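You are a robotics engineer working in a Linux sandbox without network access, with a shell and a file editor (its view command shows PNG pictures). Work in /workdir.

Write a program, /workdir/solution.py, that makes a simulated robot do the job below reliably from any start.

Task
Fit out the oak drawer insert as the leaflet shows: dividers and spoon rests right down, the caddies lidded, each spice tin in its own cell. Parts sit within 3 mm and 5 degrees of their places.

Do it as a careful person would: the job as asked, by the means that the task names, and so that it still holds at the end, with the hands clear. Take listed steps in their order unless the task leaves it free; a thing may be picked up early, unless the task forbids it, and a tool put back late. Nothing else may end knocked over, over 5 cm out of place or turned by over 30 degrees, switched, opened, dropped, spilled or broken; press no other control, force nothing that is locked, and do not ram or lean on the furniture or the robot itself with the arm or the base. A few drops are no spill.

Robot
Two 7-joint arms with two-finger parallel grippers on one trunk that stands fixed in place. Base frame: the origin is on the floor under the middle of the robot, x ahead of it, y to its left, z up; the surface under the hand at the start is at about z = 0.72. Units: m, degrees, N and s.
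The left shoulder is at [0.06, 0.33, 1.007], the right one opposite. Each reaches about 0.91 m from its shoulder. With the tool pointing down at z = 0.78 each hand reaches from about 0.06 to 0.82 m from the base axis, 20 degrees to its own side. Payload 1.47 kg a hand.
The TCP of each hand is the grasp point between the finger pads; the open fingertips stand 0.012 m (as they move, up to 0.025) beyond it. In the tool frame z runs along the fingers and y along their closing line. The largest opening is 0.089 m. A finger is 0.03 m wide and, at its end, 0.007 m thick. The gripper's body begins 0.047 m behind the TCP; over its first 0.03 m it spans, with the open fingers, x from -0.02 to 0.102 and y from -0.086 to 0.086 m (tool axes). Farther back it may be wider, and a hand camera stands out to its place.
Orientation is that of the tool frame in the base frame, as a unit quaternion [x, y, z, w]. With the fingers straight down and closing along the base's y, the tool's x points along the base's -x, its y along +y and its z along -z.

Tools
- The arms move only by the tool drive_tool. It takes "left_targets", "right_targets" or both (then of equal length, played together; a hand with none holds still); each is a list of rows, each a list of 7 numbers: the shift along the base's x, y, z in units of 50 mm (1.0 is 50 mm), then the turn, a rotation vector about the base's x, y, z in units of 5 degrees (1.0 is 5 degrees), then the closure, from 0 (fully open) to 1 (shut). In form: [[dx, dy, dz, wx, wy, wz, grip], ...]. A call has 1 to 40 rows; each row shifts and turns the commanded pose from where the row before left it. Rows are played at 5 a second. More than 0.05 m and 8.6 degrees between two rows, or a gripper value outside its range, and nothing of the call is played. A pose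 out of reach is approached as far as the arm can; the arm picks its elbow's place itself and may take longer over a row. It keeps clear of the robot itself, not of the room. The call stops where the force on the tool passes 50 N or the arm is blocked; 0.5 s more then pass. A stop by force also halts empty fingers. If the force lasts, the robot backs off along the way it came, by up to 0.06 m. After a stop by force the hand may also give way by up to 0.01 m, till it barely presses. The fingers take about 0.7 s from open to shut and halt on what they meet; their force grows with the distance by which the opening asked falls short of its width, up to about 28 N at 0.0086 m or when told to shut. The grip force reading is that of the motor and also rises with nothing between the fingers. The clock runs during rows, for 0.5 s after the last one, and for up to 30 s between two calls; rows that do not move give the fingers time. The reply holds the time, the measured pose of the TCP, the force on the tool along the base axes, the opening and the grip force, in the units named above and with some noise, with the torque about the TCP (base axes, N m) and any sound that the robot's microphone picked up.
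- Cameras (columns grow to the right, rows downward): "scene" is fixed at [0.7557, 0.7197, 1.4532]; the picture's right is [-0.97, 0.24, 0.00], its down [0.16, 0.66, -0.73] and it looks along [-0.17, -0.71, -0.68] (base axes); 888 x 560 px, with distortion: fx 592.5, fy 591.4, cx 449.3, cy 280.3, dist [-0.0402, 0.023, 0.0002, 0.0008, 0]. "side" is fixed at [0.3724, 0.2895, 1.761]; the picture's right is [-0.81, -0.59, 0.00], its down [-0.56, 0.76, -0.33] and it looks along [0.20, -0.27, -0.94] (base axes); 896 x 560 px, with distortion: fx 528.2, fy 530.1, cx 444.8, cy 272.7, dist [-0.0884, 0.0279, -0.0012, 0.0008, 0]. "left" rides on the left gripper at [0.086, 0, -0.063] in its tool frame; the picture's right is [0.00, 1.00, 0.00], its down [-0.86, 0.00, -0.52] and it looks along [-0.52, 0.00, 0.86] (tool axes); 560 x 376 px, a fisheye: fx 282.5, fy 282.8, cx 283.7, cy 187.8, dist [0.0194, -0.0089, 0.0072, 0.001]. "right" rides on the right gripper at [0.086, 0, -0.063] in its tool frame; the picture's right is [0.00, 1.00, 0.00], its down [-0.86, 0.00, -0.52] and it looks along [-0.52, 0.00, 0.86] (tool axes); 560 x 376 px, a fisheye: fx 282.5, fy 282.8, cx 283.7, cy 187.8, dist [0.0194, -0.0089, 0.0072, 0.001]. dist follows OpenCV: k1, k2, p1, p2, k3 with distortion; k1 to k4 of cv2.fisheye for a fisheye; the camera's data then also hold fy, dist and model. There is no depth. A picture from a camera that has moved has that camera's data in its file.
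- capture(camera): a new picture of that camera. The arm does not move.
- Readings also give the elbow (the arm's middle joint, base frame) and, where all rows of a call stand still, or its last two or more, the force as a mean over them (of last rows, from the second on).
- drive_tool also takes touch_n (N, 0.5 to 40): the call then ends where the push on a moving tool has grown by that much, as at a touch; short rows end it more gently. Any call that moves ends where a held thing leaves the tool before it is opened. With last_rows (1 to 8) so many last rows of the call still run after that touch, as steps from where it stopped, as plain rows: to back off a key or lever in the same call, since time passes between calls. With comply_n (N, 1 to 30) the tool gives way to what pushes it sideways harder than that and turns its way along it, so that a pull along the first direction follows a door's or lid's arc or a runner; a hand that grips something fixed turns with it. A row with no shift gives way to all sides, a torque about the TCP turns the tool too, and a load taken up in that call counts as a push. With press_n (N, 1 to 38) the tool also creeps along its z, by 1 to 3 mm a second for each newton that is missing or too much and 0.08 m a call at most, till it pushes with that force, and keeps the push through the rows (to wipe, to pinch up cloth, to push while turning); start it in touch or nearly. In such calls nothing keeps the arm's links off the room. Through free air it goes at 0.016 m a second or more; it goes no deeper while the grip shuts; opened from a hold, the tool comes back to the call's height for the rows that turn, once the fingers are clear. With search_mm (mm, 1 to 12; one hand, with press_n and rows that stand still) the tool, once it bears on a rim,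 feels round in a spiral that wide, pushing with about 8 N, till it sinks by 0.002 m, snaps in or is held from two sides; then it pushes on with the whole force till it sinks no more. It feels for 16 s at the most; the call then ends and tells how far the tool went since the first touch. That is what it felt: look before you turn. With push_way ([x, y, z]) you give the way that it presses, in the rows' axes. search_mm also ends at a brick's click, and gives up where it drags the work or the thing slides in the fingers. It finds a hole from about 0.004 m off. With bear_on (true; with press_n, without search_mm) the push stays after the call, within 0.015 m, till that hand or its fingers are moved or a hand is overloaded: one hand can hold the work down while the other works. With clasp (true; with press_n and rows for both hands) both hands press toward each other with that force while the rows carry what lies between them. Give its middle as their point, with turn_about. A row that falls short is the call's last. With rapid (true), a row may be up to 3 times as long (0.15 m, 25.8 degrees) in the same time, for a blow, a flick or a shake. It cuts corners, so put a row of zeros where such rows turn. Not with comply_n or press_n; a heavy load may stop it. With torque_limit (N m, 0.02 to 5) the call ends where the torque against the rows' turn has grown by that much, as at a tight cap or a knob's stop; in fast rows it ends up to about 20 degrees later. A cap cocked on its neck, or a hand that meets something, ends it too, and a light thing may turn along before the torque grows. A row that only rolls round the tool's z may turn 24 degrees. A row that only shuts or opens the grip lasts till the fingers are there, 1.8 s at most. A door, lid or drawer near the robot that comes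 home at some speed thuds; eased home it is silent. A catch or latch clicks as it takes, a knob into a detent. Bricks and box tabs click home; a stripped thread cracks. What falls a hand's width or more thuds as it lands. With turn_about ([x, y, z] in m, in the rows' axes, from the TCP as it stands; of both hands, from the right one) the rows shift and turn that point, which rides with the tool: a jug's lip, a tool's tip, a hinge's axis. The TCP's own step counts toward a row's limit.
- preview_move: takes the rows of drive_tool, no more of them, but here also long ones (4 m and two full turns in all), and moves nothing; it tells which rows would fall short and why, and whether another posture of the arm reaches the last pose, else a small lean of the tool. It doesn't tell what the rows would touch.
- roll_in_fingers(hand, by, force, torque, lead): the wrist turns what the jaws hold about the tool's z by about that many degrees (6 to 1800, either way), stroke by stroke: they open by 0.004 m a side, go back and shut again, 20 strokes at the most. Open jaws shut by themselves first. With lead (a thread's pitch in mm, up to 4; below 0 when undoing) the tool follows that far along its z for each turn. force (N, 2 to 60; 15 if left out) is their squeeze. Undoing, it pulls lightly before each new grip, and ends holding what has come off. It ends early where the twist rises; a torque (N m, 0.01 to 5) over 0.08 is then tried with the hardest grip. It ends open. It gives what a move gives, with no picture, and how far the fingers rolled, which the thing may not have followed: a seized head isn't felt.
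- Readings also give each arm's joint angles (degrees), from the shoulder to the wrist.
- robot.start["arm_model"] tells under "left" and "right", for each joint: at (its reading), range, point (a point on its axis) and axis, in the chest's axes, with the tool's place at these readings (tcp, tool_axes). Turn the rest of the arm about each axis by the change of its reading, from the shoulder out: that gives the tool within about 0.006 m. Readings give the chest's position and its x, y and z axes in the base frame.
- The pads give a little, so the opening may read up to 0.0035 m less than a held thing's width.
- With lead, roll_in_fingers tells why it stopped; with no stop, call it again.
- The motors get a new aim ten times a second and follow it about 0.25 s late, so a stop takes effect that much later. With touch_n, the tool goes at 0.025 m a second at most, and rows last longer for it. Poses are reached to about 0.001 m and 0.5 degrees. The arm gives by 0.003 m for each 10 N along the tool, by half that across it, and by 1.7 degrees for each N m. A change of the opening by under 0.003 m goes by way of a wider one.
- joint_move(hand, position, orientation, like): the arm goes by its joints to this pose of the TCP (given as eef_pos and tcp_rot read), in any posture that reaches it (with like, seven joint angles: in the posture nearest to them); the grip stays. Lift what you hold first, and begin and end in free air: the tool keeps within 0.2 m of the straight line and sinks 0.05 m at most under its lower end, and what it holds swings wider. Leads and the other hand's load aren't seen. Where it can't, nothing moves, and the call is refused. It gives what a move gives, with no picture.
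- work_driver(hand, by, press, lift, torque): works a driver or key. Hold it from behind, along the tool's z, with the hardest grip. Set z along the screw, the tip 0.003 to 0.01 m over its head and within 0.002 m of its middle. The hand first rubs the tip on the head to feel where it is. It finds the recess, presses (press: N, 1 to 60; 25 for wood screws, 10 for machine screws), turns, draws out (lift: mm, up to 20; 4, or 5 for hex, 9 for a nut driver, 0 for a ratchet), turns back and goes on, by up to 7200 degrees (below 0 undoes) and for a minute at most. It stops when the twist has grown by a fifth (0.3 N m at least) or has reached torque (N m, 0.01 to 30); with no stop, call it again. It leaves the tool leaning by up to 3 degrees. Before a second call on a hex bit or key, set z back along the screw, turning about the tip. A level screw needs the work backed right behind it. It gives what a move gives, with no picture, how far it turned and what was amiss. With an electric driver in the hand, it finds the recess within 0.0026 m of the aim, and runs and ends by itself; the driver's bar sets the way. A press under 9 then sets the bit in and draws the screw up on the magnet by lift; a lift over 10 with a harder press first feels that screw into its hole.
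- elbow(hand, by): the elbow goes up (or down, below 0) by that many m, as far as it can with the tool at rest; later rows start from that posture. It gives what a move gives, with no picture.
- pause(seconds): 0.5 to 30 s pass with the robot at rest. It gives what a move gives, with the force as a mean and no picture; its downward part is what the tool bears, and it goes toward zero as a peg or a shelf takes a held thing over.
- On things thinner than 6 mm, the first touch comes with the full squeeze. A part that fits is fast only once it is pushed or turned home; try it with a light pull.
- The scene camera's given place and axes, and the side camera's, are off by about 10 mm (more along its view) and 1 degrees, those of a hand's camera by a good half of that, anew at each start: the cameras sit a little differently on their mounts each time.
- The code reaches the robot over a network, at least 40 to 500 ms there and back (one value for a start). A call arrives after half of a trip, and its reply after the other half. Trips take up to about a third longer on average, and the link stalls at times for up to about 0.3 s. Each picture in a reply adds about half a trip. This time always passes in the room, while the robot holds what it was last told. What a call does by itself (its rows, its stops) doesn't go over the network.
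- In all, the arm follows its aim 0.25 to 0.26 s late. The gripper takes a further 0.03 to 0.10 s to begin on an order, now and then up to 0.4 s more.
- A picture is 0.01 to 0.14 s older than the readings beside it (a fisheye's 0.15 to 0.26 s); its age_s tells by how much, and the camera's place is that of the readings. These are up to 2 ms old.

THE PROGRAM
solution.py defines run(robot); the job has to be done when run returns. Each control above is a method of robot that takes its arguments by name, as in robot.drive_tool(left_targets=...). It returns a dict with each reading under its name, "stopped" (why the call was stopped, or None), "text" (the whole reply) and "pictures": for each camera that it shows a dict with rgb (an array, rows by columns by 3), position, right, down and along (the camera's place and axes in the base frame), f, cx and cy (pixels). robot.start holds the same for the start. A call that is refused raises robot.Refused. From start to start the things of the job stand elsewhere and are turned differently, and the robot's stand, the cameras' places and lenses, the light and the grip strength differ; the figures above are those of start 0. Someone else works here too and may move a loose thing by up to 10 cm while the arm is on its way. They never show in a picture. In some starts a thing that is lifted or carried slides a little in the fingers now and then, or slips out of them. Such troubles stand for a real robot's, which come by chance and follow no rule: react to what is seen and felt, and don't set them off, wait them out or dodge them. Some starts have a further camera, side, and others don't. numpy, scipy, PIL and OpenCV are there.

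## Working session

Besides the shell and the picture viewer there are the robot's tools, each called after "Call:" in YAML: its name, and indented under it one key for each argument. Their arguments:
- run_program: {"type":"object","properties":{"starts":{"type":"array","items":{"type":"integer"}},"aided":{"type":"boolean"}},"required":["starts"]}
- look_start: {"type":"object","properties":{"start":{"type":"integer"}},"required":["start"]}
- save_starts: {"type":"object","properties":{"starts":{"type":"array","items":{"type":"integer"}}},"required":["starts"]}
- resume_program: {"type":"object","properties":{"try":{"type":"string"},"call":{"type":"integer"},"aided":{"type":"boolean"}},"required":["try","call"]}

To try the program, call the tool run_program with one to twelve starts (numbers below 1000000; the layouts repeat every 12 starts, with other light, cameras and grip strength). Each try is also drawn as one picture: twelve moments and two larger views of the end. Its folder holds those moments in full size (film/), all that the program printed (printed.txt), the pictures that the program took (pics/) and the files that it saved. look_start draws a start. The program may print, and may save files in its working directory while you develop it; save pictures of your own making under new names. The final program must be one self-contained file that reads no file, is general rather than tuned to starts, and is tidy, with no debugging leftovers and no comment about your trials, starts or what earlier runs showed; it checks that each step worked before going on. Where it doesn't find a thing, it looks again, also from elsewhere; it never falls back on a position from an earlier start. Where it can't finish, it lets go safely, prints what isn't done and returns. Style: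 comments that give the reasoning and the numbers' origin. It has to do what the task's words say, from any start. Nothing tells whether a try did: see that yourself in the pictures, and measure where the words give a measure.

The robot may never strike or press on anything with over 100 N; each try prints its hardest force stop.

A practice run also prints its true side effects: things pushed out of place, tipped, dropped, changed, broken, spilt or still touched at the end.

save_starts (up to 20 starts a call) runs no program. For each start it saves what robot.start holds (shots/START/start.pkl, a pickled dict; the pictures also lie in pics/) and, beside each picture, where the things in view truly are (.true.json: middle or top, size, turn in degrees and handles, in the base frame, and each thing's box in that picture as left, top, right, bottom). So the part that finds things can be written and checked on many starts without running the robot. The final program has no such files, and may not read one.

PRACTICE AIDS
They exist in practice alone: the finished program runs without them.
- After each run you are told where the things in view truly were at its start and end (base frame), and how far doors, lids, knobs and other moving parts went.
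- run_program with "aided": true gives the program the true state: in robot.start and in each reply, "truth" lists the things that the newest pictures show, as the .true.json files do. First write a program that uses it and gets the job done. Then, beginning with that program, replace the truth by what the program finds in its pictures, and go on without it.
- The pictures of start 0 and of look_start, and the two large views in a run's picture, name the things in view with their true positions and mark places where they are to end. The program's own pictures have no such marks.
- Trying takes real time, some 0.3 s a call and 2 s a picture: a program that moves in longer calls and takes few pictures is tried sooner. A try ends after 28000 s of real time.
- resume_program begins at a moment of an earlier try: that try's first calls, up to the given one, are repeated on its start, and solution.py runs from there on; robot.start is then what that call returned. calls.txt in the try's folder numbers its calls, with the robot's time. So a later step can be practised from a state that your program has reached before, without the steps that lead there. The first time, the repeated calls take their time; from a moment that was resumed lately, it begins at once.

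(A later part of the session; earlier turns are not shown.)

```bash
cd /workdir; ls; wc -l src/*.py; cat build.sh; cat src/40_arms.py
```

```text
build.sh
dev
keep_010.py
keep_021.py
keeppics
lg
pics
raw
runs
shots
solution.py
src
src_010
src_016b
src_019b
src_020
src_021
start0
view
    13 src/00_head.py
   204 src/10_geometry.py
   201 src/20_kit.py
   383 src/30_vision.py
   209 src/40_arms.py
   203 src/50_bench.py
   274 src/60_plans.py
   572 src/70_job.py
    84 src/90_debug.py
  2143 total
#!/bin/bash
cd /workdir
if [ "$1" = final ]; then cat src/0*.py src/[1-8]*.py | grep -v '  #D$' > solution.py; else cat src/[0-9]*.py > solution.py; fi
python3 -c "import ast;ast.parse(open('solution.py').read())"


# ================================================================ the arms

WIDEST = 88.9               # the open hand's reading
WRIST, REACH = 247, 712     # the last joint lies 247 mm behind the TCP and gets 725 mm from the shoulder
FOLDED = 230                # with the wrist any nearer to the shoulder, the forearm swings out to the wall
DOWNWARD = np.diag([1.0, -1.0, -1.0])
CAMERA = pose((86, 0, -63), turn(0, -31, 0) @ turn(0, 0, 90))       # in the tool frame, as given


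class Mishap(Exception):
    """Something didn't work; what it concerns has to be looked at again."""


def attitude(yaw, tilt_x=0.0, tilt_y=0.0):
    """The tool pointing down with its camera toward a bearing, then tilted about the base's x and y."""
    return turn(tilt_x, tilt_y, 0) @ turn(0, 0, yaw) @ DOWNWARD


class Hand:
    """One arm's latest readings, its camera's calibration, and what poses it can take."""

    def __init__(self, name, side):
        self.name, self.side = name, side
        self.shoulder = np.array([60, 330 * side, 1007.0])
        self.closure, self.parked = 0.0, False
        self.mount_error, self.white = np.eye(4), np.ones(3)

    def read(self, reply):
        def get(key):
            return np.array(reply[f"{self.name}_{key}"])
        self.at = pose(1000 * get("eef_pos"), Rotation.from_quat(get("tcp_rot")).as_matrix())
        self.opening, self.squeeze = 1000 * float(get("opening")), float(get("finger_force"))
        self.force, self.swivel = get("wrist_force"), get("joint angles")[2]

    def arm(self, tools):
        """From the shoulder to the wrist, were the tool at these poses."""
        return tools[..., :3, 3] - WRIST * tools[..., :3, 2] - self.shoulder

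    def twist(self, tools):
        """From the arm's bearing to the camera's, with the tool's tilt taken out. The last joint's
        stops lie at 175 degrees either way, where the camera points at the shoulder."""
        x, z = tools[..., :3, 0], tools[..., :3, 2]
        return wrapped(bearing(x + z * x[..., 2:] / (1.000001 - z[..., 2:])) - bearing(self.arm(tools)))

    def angles(self, tool):
        """Yaw and tilt as attitude() takes them. No turn between two such yaws runs into a stop."""
        tilt = unit(np.cross(-UP, tool[:3, 2])) * angle(-UP, tool[:3, 2])
        return np.array([bearing(self.arm(tool)) + self.twist(tool), *tilt[:2]])

    def strain(self, tools, steepest=52):
        """How awkward poses are for the arm; inf where one is out of reach, now or 70 mm higher.
        A sideways tilt takes up 0.7 of its angle from the last joint's range, and with the wrist
        close to the shoulder the elbow swings out. Tool and wrist stay behind a slanting line that
        keeps them 40 mm from the other hand where that is parked."""
        arm = self.arm(tools)
        reach = np.maximum(np.linalg.norm(arm, axis=-1), np.linalg.norm(arm + 70 * UP, axis=-1))
        twist, tilt = np.abs(self.twist(tools)), angle(tools[..., :3, 2], -UP)
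        cost = ((np.maximum(0, reach - 660) / 25) ** 2 + (np.maximum(0, 260 - arm[..., 0]) / 40) ** 2
                + (twist / 100) ** 4 + (tilt / 25) ** 2)
        own_side = (np.stack([tools[..., :3, 3], arm + self.shoulder]) @ (0.6, self.side, 0)).min(0) > 110
        possible = (own_side & (reach < REACH) & (np.linalg.norm(arm, axis=-1) > FOLDED) & (arm[..., 0] > 130)
                    & (tilt < steepest) & (twist < np.minimum(135, 160 - 0.7 * tilt)))
        return np.where(possible, cost, np.inf)

    def holds(self, width):
        """Whether the fingers press on something that wide. The pads give by up to 3.5 mm."""
        return self.squeeze > 3 and -4.5 < self.opening - width < 3.5


class Arms:
    """Both arms behind a few plain moves. All moves start from the measured pose."""

    def __init__(self, robot):
        self.robot = robot
        self.hands = self.left, self.right = Hand("left", 1), Hand("right", -1)
        self.read(robot.start)

    def other(self, hand):
        return self.right if hand is self.left else self.left

    def read(self, reply):
        for hand in self.hands:
            hand.read(reply)
        log_reply(reply)  #D
        return reply["stopped"]

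    def play(self, rows, **options):
        """Play rows (mm and degrees) for one or both hands; returns why they were stopped, or None."""
        for first in range(0, max(map(len, rows.values())), 40):
            targets = {f"{hand.name}_targets": [[*map(float, row / np.repeat([50, 5], 3)), hand.closure]
                                                for row in own[first:first + 40]] for hand, own in rows.items()}
            stopped = self.read(self.robot.drive_tool(**targets, **options))
            if stopped:
                return stopped
        return None

    def move(self, targets, step=45, rigid=False, **options):
        """Straight to a pose for each hand, in rows of at most step mm and 8 degrees (50 and 8.6 are
        allowed). With rigid, the second hand keeps its place to the first all the way."""
        ends = {hand: [np.r_[t[:3, 3], hand.angles(t)] for t in (hand.at, tool)] for hand, tool in targets.items()}
        count = int(np.ceil(max(max(1, np.linalg.norm((b - a)[:3]) / step, np.abs(b - a)[3:].sum() / 8)
                                for a, b in ends.values())))
        paths = {hand: [pose(p[:3], attitude(*p[3:])) for p in np.linspace(a, b, count + 1)]
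                 for hand, (a, b) in ends.items()}
        lead = next(iter(paths.values()))
        for hand in targets:
            hand.parked = False
            if rigid:
                paths[hand] = [tool @ inverse(lead[0]) @ hand.at for tool in lead]
        rows = {hand: [difference(b, a) for a, b in zip(path, path[1:])] for hand, path in paths.items()}
        return self.play(rows, **options)

    def go(self, targets, step=45):
        """A move through free air, which has to arrive. It is taken up again only if nothing pushes back."""
        for _ in range(2):
            stopped = self.move(targets, step)
            if not stopped and all(np.linalg.norm(difference(tool, hand.at)[:3]) < 8 for hand, tool in targets.items()):
                return
            if stopped or any(np.linalg.norm(hand.force) > 5 for hand in targets):
                break
        raise Mishap(f"a move didn't arrive ({stopped or 'it fell short'})")

    def settle(self, targets, within):
        """Friction in the joints leaves a move 1 to 3 mm short, and a full correction overshoots:
        take up 70 percent of the error until it is within limits (three shifts, three turns)."""
        for _ in range(5):
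            errors = {hand: difference(tool, hand.at) for hand, tool in targets.items()}
            if (all((np.abs(error) < within).all() for error in errors.values())
                    or self.play({hand: [0.7 * np.clip(error, -4, 4)] for hand, error in errors.items()})):
                return

    def open_to(self, hands, opening):
        for hand in hands:
            hand.closure = float(np.clip(1 - opening / WIDEST, 0, 1))
        # The fingers may start 0.5 s late and need 0.7 s for their whole way.
        self.play({hand: [np.zeros(6)] * 4 for hand in hands})

    def look(self, hand):
        # A picture is up to 0.26 s older than the pose given with it: stand still first.
        self.play({hand: [np.zeros(6)]})
        reply = self.robot.capture(camera=hand.name)
        log_picture(reply, hand)  #D
        return View(reply["pictures"][hand.name], hand)

    def raise_elbow(self, hand):
        """Left to itself the elbow wanders sideways over many moves, where it can meet the wall."""
        if abs(hand.swivel) > 20:
            self.read(self.robot.elbow(hand=hand.name, by=0.2))

    def unwind(self, hand, tool):
        """Go to a pose by the joints, into the plain posture: elbow up, wrist in mid-range."""
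        shoulder, wrist = float(-hand.side * bearing(hand.arm(tool))), float(hand.side * hand.twist(tool))
        self.read(self.robot.joint_move(hand=hand.name, position=(tool[:3, 3] / 1000).tolist(),
                                        orientation=Rotation.from_matrix(tool[:3, :3]).as_quat().tolist(),
                                        like=[shoulder, -10, 0, 125, 0, 55, wrist]))


class Load:
    """A part in the fingers of one hand or both. holds: each tool's pose in the part's frame."""

    def __init__(self, arms, part, holds, width):
        self.arms, self.part, self.holds, self.width = arms, part, holds, width
        self.follow()
        self.taken_from = part.at

    def secure(self):
        return all(hand.holds(self.width) for hand in self.holds)

    def follow(self):
        """The part's pose from the hands'. Of two hands, their places say more than their turns."""
        pads = 20 * np.vstack([np.eye(3), -np.eye(3)])
        own = np.vstack([apply(hold, pads) for hold in self.holds.values()])
        there = np.vstack([apply(hand.at, pads) for hand in self.holds])
        rotation = Rotation.align_vectors(there - there.mean(0), own - own.mean(0))[0].as_matrix()
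        self.part.at = pose(there.mean(0) - rotation @ own.mean(0), rotation)

    def above(self, at, height):
        """A pose of the part raised, if need be, till it and the hands are all above a height."""
        points = [apply(hold, hand_shape(self.width).points) for hold in self.holds.values()]
        return raised(at, max(0, height - apply(at, np.vstack([self.part.shape.corners, *points]))[:, 2].min()))

    def move(self, at, step, **options):
        """Move the part straight to a pose and check that it is still held; returns why it was stopped."""
        change = at @ inverse(self.part.at)
        stopped = self.arms.move({hand: change @ hand.at for hand in self.holds}, step, rigid=True, **options)
        self.follow()
        if not self.secure():
            raise Mishap(f"the {self.part.name} has left the fingers")
        return stopped

    def carry(self, at, step=20):
        """Take the part through free air, as Arms.go does a hand."""
        for _ in range(2):
            stopped = self.move(at, step)
            if not stopped and np.linalg.norm(difference(at, self.part.at)[:3]) < 8:
                return
            if np.linalg.norm(sum(hand.force for hand in self.holds)) > 5:
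                break
        raise Mishap(f"the {self.part.name} didn't arrive ({stopped or 'it fell short'})")

    def settle(self, at, within):
        """As Arms.settle, for the part's foot."""
        for _ in range(10):
            error = difference(at, self.part.at)
            log("settle", error.round(2).tolist())  #D
            if (np.abs(error) < within).all() or self.move(nudged(self.part.at, 0.7 * error, self.part.at[:3, 3]), 5):
                return
```

```bash
cd /workdir; cat src/60_plans.py; cat src/90_debug.py
```

```text
# ================================================================ choosing grips

GAP, TIGHT = 5, 2.5     # mm between each open pad and a part: as a rule, and where room is scarce
RUN_UP = 7              # mm behind a part at which the fingers come down to push it

# holds: each tool's pose in the part's frame. place: where the part is to go. lean: how the closing
# fingers will turn the part, in its frame. relay: a plan for the other hand, which takes over at place.
Plan = collections.namedtuple("Plan", "cost holds width place lean relay", defaults=(np.eye(4), None))
NO_PLAN = Plan(np.inf, {}, 0, None)


def cheapest(plans):
    return min((plan for plan in plans if np.isfinite(plan.cost)), key=lambda plan: plan.cost, default=None)


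class Planner:
    """Chooses hands, grips and viewpoints. Costs only rank what is possible, in units where a tilt
    of 25 degrees counts 1 and a gap of 2 mm counts 6; what is impossible costs inf."""

    def __init__(self, bench, hands):
        self.bench, self.hands = bench, hands

    def room(self, tools, width, gap, part):
        """How near a hand comes to all but the part, with its fingers a gap wider than width, or shut on it."""
        tips = spots((-15, 0, 15), both_ways(width / 2, width / 2 + 7), fingertip(width))
        return self.bench.clearance(tools, np.vstack([hand_shape(width + 2 * gap).points, tips]), part)

    def opening(self, tools, width, part):
        """How wide fingers at these tool poses can open about a part without pushing anything beside it."""
        return width + 2 * (GAP if self.room(np.array(list(tools)), width, GAP, part).min() > 1 else TIGHT)

    def cost(self, hand, tools, width, gap, part=None):
        """Strain, plus a price for coming near things. A hand is placed to 1 mm, so it needs more room than that."""
        costs = hand.strain(tools)
        usable = np.isfinite(costs)
        if usable.any():
            room = self.room(tools[usable], width, gap, part)
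            costs[usable] += np.where(room > 1, 12 / np.maximum(room, 1), np.inf)
        return costs

    def pick_cost(self, hand, tools, width, part):
        """As cost, for fingers that come down over a part: a narrow opening and a failed pose cost extra."""
        costs = self.cost(hand, tools, width, GAP, part)
        cramped = np.isinf(costs)
        costs[cramped] = 8 + self.cost(hand, tools[cramped], width, TIGHT, part)
        return costs + 15 * part.tried(tools)

    def direct(self, part, place):
        """The easiest hand and grip that suit both where the part is and a place, or None."""
        symmetries, best = part.kind.symmetries, NO_PLAN
        # The part ends turned from place by the difference of the symmetries that it is picked up and put down in.
        ends = place @ symmetries[None, :] @ symmetries.transpose(0, 2, 1)[:, None]
        turning = angle(ends[..., :3, 0], part.at[:3, 0]) / 60
        for hand, grip in itertools.product(self.hands, part.kind.grips):
            holds = symmetries @ grip.tool
            if max(hand.strain(at @ holds).min() for at in (part.at, place)) + grip.flaw < best.cost:
                costs = (grip.flaw + turning + self.pick_cost(hand, part.at @ holds, grip.width, part)[:, None]
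                         + self.cost(hand, place @ holds, grip.width, TIGHT, part))
                i, j = np.unravel_index(costs.argmin(), costs.shape)
                if costs[i, j] < best.cost:
                    best = Plan(costs[i, j], {hand: holds[i]}, grip.width, ends[i, j])
        return cheapest([best])

    def two_handed(self, part, place):
        """A long divider goes in both hands, which sets each end as well as one hand sets a small
        part. Cameras face inward. For reach the wrists swing outward, and where that isn't enough
        the divider is leaned toward the robot about its foot, as far as the rack's play allows."""
        toward_left, plans = np.sign(part.at[1, 0]), []
        for swing, lean in itertools.product((10, 15, 20, 25, 30), (0, 2, 4, 5, 6, 7, 8)):
            holds, leaning, cost = {}, pose(rotation=turn(-lean * toward_left, 0, 0)), 2 * lean
            for hand in self.hands:
                end = hand.side * toward_left       # at 158 mm it is midway between the last notch and the end
                holds[hand] = LONG.grip((0, 0, 90 - 90 * end), 8, np.array([158 * end, 0, 33]), swing).tool
                cost += (self.pick_cost(hand, (part.at @ leaning @ holds[hand])[None], 8, part)[0]
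                         + self.cost(hand, (place @ holds[hand])[None], 8, TIGHT, part)[0])
            plans.append(Plan(cost, holds, 8, place, leaning))
        return cheapest(plans)

    def into(self, part, place):
        """A plan for taking a part to its place in one go; only one that stands about upright goes so."""
        if angle(part.at[:3, 2], UP) > 25:
            return None
        if part.kind is LONG:
            return self.two_handed(part, place) if angle(part.at[:3, 0], place[:3, 0]) < 60 else None
        return self.direct(part, place)

    def free_places(self, part, rotation):
        """Poses on the table between the robot and the kit, with 45 mm of room for the fingers:
        in the given rotation, then a quarter turn from it, and the most central ones first."""
        places = []
        for lie, y, x in itertools.product((rotation, ACROSS @ rotation), (0, 100, -100, 200, -200, 300, -300),
                                           (370, 335, 300)):
            corners = part.shape.corners @ lie.T
            at = pose((x, y, self.bench.table) - np.r_[corners.mean(0)[:2], corners[:, 2].min()], lie)
            outline = np.vstack(np.linspace(corners, corners[::-1], 12)) + at[:3, 3]
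            if outline[:, 0].min() > BENCH[0, 0] and self.bench.top_under(outline, 45, part) == self.bench.table:
                places.append(at)
        return places

    def own_places(self, part, rotation):
        """For each hand, the most central free place on its own side, if there is one."""
        places = self.free_places(part, rotation)
        return {hand: at for at in places[::-1] for hand in self.hands
                if hand.side * apply(at, part.shape.middle)[1] > -1}

    def options(self, hand, part, at, picking):
        """All of a hand's ways to hold a part at a pose, as plans."""
        plans = []
        for grip in part.kind.grips:
            holds = part.kind.symmetries @ grip.tool
            costs = (self.pick_cost(hand, at @ holds, grip.width, part) if picking
                     else self.cost(hand, at @ holds, grip.width, TIGHT, part))
            plans += [Plan(grip.flaw + cost, {hand: hold}, grip.width, at)
                      for cost, hold in zip(costs, holds) if np.isfinite(cost)]
        return plans

    def meeting(self, part, first, second):
        """The first plan with the second as its relay, at the pose in the air that suits both arms best."""
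        ((giver, give),), ((taker, take),) = first.holds.items(), second.holds.items()
        # Either hand is open by GAP at some time, and neither knows the part to better than 2 mm.
        giving, taking = (hand_shape(plan.width + 2 * GAP) for plan in (first, second))
        room = Thing(giving, give).distance(apply(take, taking.points), 15.0).min()
        if room < 4:
            return NO_PLAN
        at = meeting_attitudes(taker.side) @ inverse(take)
        at[:, :3, 3] += (400, 0, self.bench.table + 190) - (at @ (give + take) / 2)[:, :3, 3]
        costs = giver.strain(at @ give, 75) + taker.strain(at @ take, 75)
        # Each wrist stays on its own side, and a long part stays about level.
        apart = taker.side * (taker.arm(at @ take) + taker.shoulder - giver.arm(at @ give) - giver.shoulder)[:, 1]
        costs[(apart < 150) | (np.ptp(at[:, 2, :3] @ part.shape.corners.T, axis=1) > 120)] = np.inf
        cost = first.cost + second.cost + costs.min() / 2 + 30 / room
        return first._replace(cost=cost, place=at[costs.argmin()], relay=second)

    def hand_over(self, part, rotation):
        """A plan for standing a part upright on a free place: one hand takes it as it lies, and the
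        other takes it over in the air, from the top."""
        best = NO_PLAN
        for taker, place in self.own_places(part, rotation).items():
            giver = self.hands[taker is self.hands[0]]
            firsts, seconds = self.options(giver, part, part.at, True), self.options(taker, part, place, False)
            if not (firsts and seconds):
                continue
            # Pairs are tried cheapest first, leaving out those whose hands' bodies would be within 130 mm.
            bodies = [np.array([apply(p.holds[hand], (0, 0, -95)) for p in ways])
                      for hand, ways in ((giver, firsts), (taker, seconds))]
            costs = np.add.outer([p.cost for p in firsts], [p.cost for p in seconds])
            costs[np.linalg.norm(bodies[0][:, None] - bodies[1], axis=2) < 130] = np.inf
            for i, j in zip(*np.unravel_index(np.argsort(costs, axis=None)[:6000], costs.shape)):
                if costs[i, j] + 4 >= best.cost:        # the meeting itself adds about 4 at the least
                    break
                best = min(best, self.meeting(part, firsts[i], seconds[j]), key=lambda plan: plan.cost)
        return cheapest([best])

    def upright(self, part, rotation):
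        """A plan for standing a part on a free place: with one hand if that is easy, else with two.
        Two hands can't turn a board right over, so one that is upside down is laid on its side first."""
        for roll in (0, 90, -90) if angle(part.at[:3, 2], UP) > 120 else (0,):
            goal = rotation @ turn(roll, 0, 0)
            alone = [self.direct(part, at) for at in self.own_places(part, goal).values()]
            plan = cheapest(plan for plan in alone if plan and plan.cost < 18) or self.hand_over(part, goal)
            if plan:
                return plan
        return None

    def shove(self, part):
        """The push with shut fingers that brings a part most into the open, as the hand, its pose
        where the push begins, and its shift; None if no push gains anything."""
        bench, best, most = self.bench, None, 1.0
        strokes, present = np.arange(0, 300, 7.5), bench.openness(part, part.at)
        # It stays on the bench, and its far end within reach of another push.
        low = np.minimum(BENCH[0], part.corners.min(0)[:2])
        high = np.maximum((790, BENCH[1, 1]), part.corners.max(0)[:2] + 5)

        def slides(at):
            corners = apply(at, part.shape.corners)[:, :2]
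            return ((corners >= low) & (corners <= high)).all() and bench.gap(part.shape, raised(at, 1), part) >= 0

        for yaw in bearing(part.at[:3, 0]) + np.arange(0, 360, 30):
            way = turn(0, 0, yaw)[:, 0]
            poses = itertools.takewhile(slides, (pose(stroke * way) @ part.at for stroke in strokes))
            gains = np.array([bench.openness(part, at) - present - s / 50 for at, s in zip(poses, strokes)] or [0])
            for hand, quarter, tilt_x, tilt_y, rise in itertools.product(
                    self.hands, range(4), (0, -20, 20), (0, -15, -30), (2, 9, 16, 22, 30)):
                rotation = attitude(yaw + 90 * quarter, tilt_x, tilt_y)
                # A finger's flat back steers the part better than its edge; a low push doesn't topple it.
                price = (quarter % 2 == 0) + rise / 15 + np.hypot(tilt_x, tilt_y) / 30
                tool = self.behind(part, way, rotation, bench.table + rise) if gains.max() - price > most else None
                if tool is not None:
                    path = np.array([pose(s * way) @ tool for s in np.r_[0, strokes[:len(gains)] + RUN_UP]])
                    costs = np.maximum.accumulate(self.cost(hand, path, 0, 0, part))[1:]
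                    worth = gains - costs / 4 - price - 10 * part.tried(tool)
                    if worth.max() > most:
                        best, most = (hand, tool, (strokes[worth.argmax()] + RUN_UP) * way), worth.max()
        return best

    def drag(self, part):
        """For a part in a corner, where no finger gets behind it: the hand, its pose with the shut
        tips just over the part's middle, and the shortest shift after which a grip suits; or None."""
        bench, sky = self.bench, part.middle + 1e5 * UP
        top = sky[2] - cast([part], sky, unit(part.middle + spots((-8, 0, 8), (-8, 0, 8)) - sky))[0].min()
        for stroke, yaw in itertools.product((22, 36, 50), bearing(bench.insert.at[:3, 0]) + np.arange(0, 360, 30)):
            shift = stroke * turn(0, 0, yaw)[:, 0]
            tools = np.array([pose((*part.middle[:2], top + 3 + fingertip(0)), attitude(yaw + 90 * quarter))
                              for quarter in range(4)])
            costs = np.array([sum(self.cost(hand, pose(share * shift) @ tools, 0, 0, part) for share in (0, 1))
                              for hand in self.hands]) + 15 * part.tried(tools)
            path = [pose(share * shift + UP) @ part.at for share in np.linspace(0.1, 1, 8)]
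            if (np.isfinite(costs.min()) and all(bench.gap(part.shape, at, part) >= 0 for at in path)
                    and any(self.options(hand, part, pose(0.8 * shift) @ part.at, True) for hand in self.hands)):
                i, j = np.unravel_index(costs.argmin(), costs.shape)
                return self.hands[i], tools[j], shift
        return None

    def clasp(self, part):
        """Where both hands' shut fingers come down to take a long divider by its ends, and the shift
        that then takes it to a free place; None if there is no room or reach for that."""
        bench, tools = self.bench, {}
        shifts = [(at - part.at)[:3, 3] for at in self.free_places(part, part.at[:3, :3])
                  if angle(at[:3, 0], part.at[:3, 0]) < 1]
        if part.kind is not LONG or not shifts:
            return None
        for hand in self.hands:
            way = unit(part.at[:3, 0] * [1, 1, 0]) * -hand.side * np.sign(part.at[1, 0])
            end = part.corners[np.argsort(part.corners @ way)[:4], 2]
            heights, least = {max(end.min(), bench.table) + 2, max(end.mean() - 10, end.min() + 2)}, np.inf
            for height, quarter, swing, lean in itertools.product(heights, range(4), (0, 10, 20), range(0, 46, 5)):
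                # For reach the wrist swings outward and leans back, which narrows the contact.
                tilt = turn(*swing * np.cross(way, UP)) @ turn(*lean * way * hand.side)
                tool = self.behind(part, way, tilt @ attitude(bearing(way) + 90 * quarter), height)
                if tool is not None:
                    stages = np.array([pose(s) @ tool for s in (0 * way, RUN_UP * way, shifts[0] + 3 * UP)])
                    cost = (self.cost(hand, stages, 0, 0, part).sum() + swing + 6 * (quarter % 2 == 0)
                            + 15 * part.tried(tool))
                    if cost < least:
                        tools[hand], least = tool, cost
        return (tools, shifts[0]) if len(tools) == 2 else None

    def behind(self, part, way, rotation, height):
        """The pose of shut fingers, with their lowest corner at a height, that is RUN_UP short of
        meeting a part on a line through its middle; None if their last 15 mm would miss it."""
        tip = spots((-15, 15), (-7, 7), fingertip(0)) @ rotation.T
        lowest = tip[tip[:, 2] < tip[:, 2].min() + 3].mean(0)
        tool = pose(np.r_[part.middle[:2] - lowest[:2], height - tip[:, 2].min()], rotation)
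        points = apply(tool, hand_shape(0).points)
        points = points[points[:, 2] < part.corners[:, 2].max() + 2]
        for back in np.arange(((part.middle - part.corners) @ way).max() + 30, 0, -2.5):
            touching = points[part.distance(points - back * way) < 0.5]
            if len(touching):
                # They must still meet it if they are 2 mm higher than planned.
                sure = (part.distance(points - (back - 3) * way + 2 * UP) < 0).any()
                return pose(-(back + RUN_UP) * way) @ tool if sure and touching[:, 2].min() < height + 15 else None
        return None

    def view(self, spot, direction, height):
        """The hand and tool pose that most easily see a spot from a direction, 235 mm off, with all
        of the hand above a height; None if neither gets there."""
        toward = Rotation.align_vectors([-direction], [UP])[0].as_matrix()
        tools = np.array([pose(spot + 235 * direction, toward @ turn(0, 0, roll)) @ inverse(CAMERA)
                          for roll in range(0, 360, 15)])
        too_low = [max(0, height - apply(tool, hand_shape(WIDEST).points)[:, 2].min()) for tool in tools]
        tools[:, :3, 3] += np.outer(too_low, direction / direction[2])
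        costs = np.array([self.cost(hand, tools, WIDEST, 0) + 2 * (hand.side * spot[1] < 0) for hand in self.hands])
        i, j = np.unravel_index(costs.argmin(), costs.shape)
        return (self.hands[i], tools[j]) if np.isfinite(costs[i, j]) else None


@functools.lru_cache(None)
def meeting_attitudes(side):
    """Tool attitudes for a hand-over: any yaw, and tilted toward the other arm's side."""
    tilts = [(0, 0)] + [(-side * tilt * np.cos(a), tilt * np.sin(a))
                        for tilt in (20, 40, 55, 70) for a in np.radians([-60, -30, 0, 30, 60])]
    return np.array([pose(rotation=attitude(yaw, *tilt)) for yaw in range(0, 360, 20) for tilt in tilts])


import time as _time, pickle as _pickle
DROPS = [((4,5,6),.25),((7,8),.15),((9,10),.15),((11,12,13,14),.3)]
LANE = 0.0
NUDGE = 0.0
STOP = 9
_LOG = {"t": 0, "n": 0, "f": None, "truth": {}, "dropped": set()}
np.set_printoptions(suppress=True, linewidth=250, legacy="1.25")
def log(*a):
    if _LOG["f"] is None: _LOG["f"] = open("log.txt", "w")
    print("%6.1f c%d cpu%d" % (_LOG["t"], _LOG["n"], _time.process_time()), *a, file=_LOG["f"], flush=True)
def show(T): return "%.1f %.1f %.1f yaw %.1f tilt %.1f" % (*T[:3, 3], np.degrees(np.arctan2(T[1, 0], T[0, 0])), angle(T[:3, 2], UP))
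def delta(A, B): return difference(A, B).round(2).tolist()
def log_reply(r):
    _LOG["n"] += _LOG["t"] > 0 or r["t"] > 0; _LOG["t"] = r["t"]
    if "rng" not in _LOG: _LOG["rng"] = np.random.default_rng(int(abs(r["left_eef_pos"][0] + r["right_eef_pos"][1]) * 1e4))
    snd = [l for l in r["text"].split("\n") if "sound" in l.lower() or "thud" in l or "heard" in l]
    log("  >", *["%s %s o%.1f/%.0f F%s j%s" % (h[0], (1000 * np.array(r[h + "_eef_pos"])).round(1).tolist(), 1000 * r[h + "_opening"], r[h + "_finger_force"], np.round(r[h + "_wrist_force"]).astype(int).tolist(), np.round(r[h + "_joint angles"]).astype(int)[[2, 5, 6]].tolist() + [int(1000 * r[h + "_elbow"][1])]) for h in ("left", "right")], r["stopped"] or "", snd or "")
def log_picture(r, hand):
    _LOG["n"] += 1
    b = _LOG["job"].bench
    with open("pics.pkl", "ab") as f:
        _pickle.dump(dict(n=_LOG["n"], hand=hand.name, at=hand.at, opening=hand.opening, mount=hand.mount_error, truth=r.get("truth"), scene=[(t.name, t.at) for t in b.scene() if t.name != "rack"], table=b.table,
                          racks=[(t.at, list(zip(t.shape.stuff, t.shape.round, np.stack([t.shape.centres - t.shape.halves, t.shape.centres + t.shape.halves], 2)))) for t in b.racks], spots=b.spots), f)
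    for t in r.get("truth") or []:
        key = (t["name"], tuple(t["centre"]), t["yaw"], t["tilt"])
        if key not in _LOG["truth"]: _LOG["truth"][key] = 1; log("  truth", *key)
def inject(job, at):
    part, load, rng = job.load.part, job.load, _LOG["rng"]
    n = job.bench.parts.index(part)
    if "drops" not in _LOG:
        _LOG["drops"] = {int(rng.choice(c)) for c, p in DROPS if rng.uniform() < p}
        _LOG["nudge"] = int(rng.integers(1, 15)) if rng.uniform() < NUDGE else None
        _LOG["lane"] = int(rng.integers(4, 7)) if rng.uniform() < LANE else None
        log("DROPS", _LOG["drops"], _LOG["nudge"], _LOG["lane"])
    if n == _LOG["lane"] and angle(at[:3, 2], UP) < 3:
        _LOG["lane"] = None; I = job.bench.insert.at; flat = rng.uniform() < 0.65
        local = inverse(I) @ at
        goal = I @ pose((-129 + rng.uniform(-6, 5) if flat else -177.5, local[1, 3], FLOOR + (26 if flat else 28)), turn(0, -30 * flat, 0) @ local[:3, :3])
        log("LANE", flat, show(goal))
        load.carry(at); load.carry(raised(goal, 40), 10); load.move(goal, 3, touch_n=4)
        keep = {h: h.closure for h in load.holds}
        job.arms.open_to(load.holds, load.width + 5)
        job.arms.move({h: h.at @ pose(-50 * UP) for h in load.holds}, 8)
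        job.arms.open_to(load.holds, load.width - SQUEEZE)
        load.follow()
        if not load.secure(): raise Mishap("dropped on purpose")
    if n == _LOG["nudge"]:
        _LOG["nudge"] = None; b = job.bench
        b.put(b.insert, nudged(b.insert.at, np.r_[turn(0, 0, rng.uniform(0, 360))[:, 0] * rng.uniform(8, 90), 0, 0, rng.uniform(-12, 12)], b.insert.at[:3, 3]))
        log("NUDGE", show(b.insert.at))
    if n in _LOG["drops"] and n not in _LOG["dropped"]:
        _LOG["dropped"].add(n)
        share = rng.uniform(0.5 * (n < 4), 1)
        mid = nudged(part.at, share * difference(at, part.at), part.at[:3, 3])
        load.carry(mid)
        log("DROP", part.name, round(share, 2))
        keep = {h: h.closure for h in load.holds}
        way = unit(at[:3, 3] - part.at[:3, 3]) * rng.uniform(3, 18)
        for h in load.holds: h.closure = float(max(0, 1 - (load.width + 4) / WIDEST))
        job.arms.play({h: [np.r_[way, 0, 0, 0]] * 2 + [np.zeros(6)] * 2 for h in load.holds})
        for h in load.holds: h.closure = keep[h]
        job.arms.play({h: [np.zeros(6)] * 3 for h in load.holds})
        load.follow()
        if not load.secure(): raise Mishap("dropped on purpose")
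_init = Job.__init__
def _hook(self, robot): _LOG["job"] = self; _init(self, robot)
Job.__init__ = _hook
LEAFLET_ALL = LEAFLET
_undone = Job.undone
Job.undone = lambda self: [n for n in _undone(self) if LEAFLET[n].step <= STOP]
SKEW = 0.04
_settle = Load.settle
def _skewed(self, at, within):
    rng = _LOG["rng"]
    if within[0] == 0.4 and id(self.part) not in _LOG["dropped"]:
        _LOG["dropped"].add(id(self.part))
        if rng.uniform() < (0.6 if self.part.kind is LID else SKEW):
            d = _LOG["job"].bench.insert.at[:3, :3] @ np.r_[rng.choice((-1, 1), 2) * (2.4 if "tin" in self.part.name else 2.1), 0]
            log("SKEW", self.part.name, d.round(1)); at = pose(d) @ at
    _settle(self, at, within)
    if within[0] == 0.4: log("centred", delta(self.part.at, at), [h.force for h in self.holds])
Load.settle = _skewed
```

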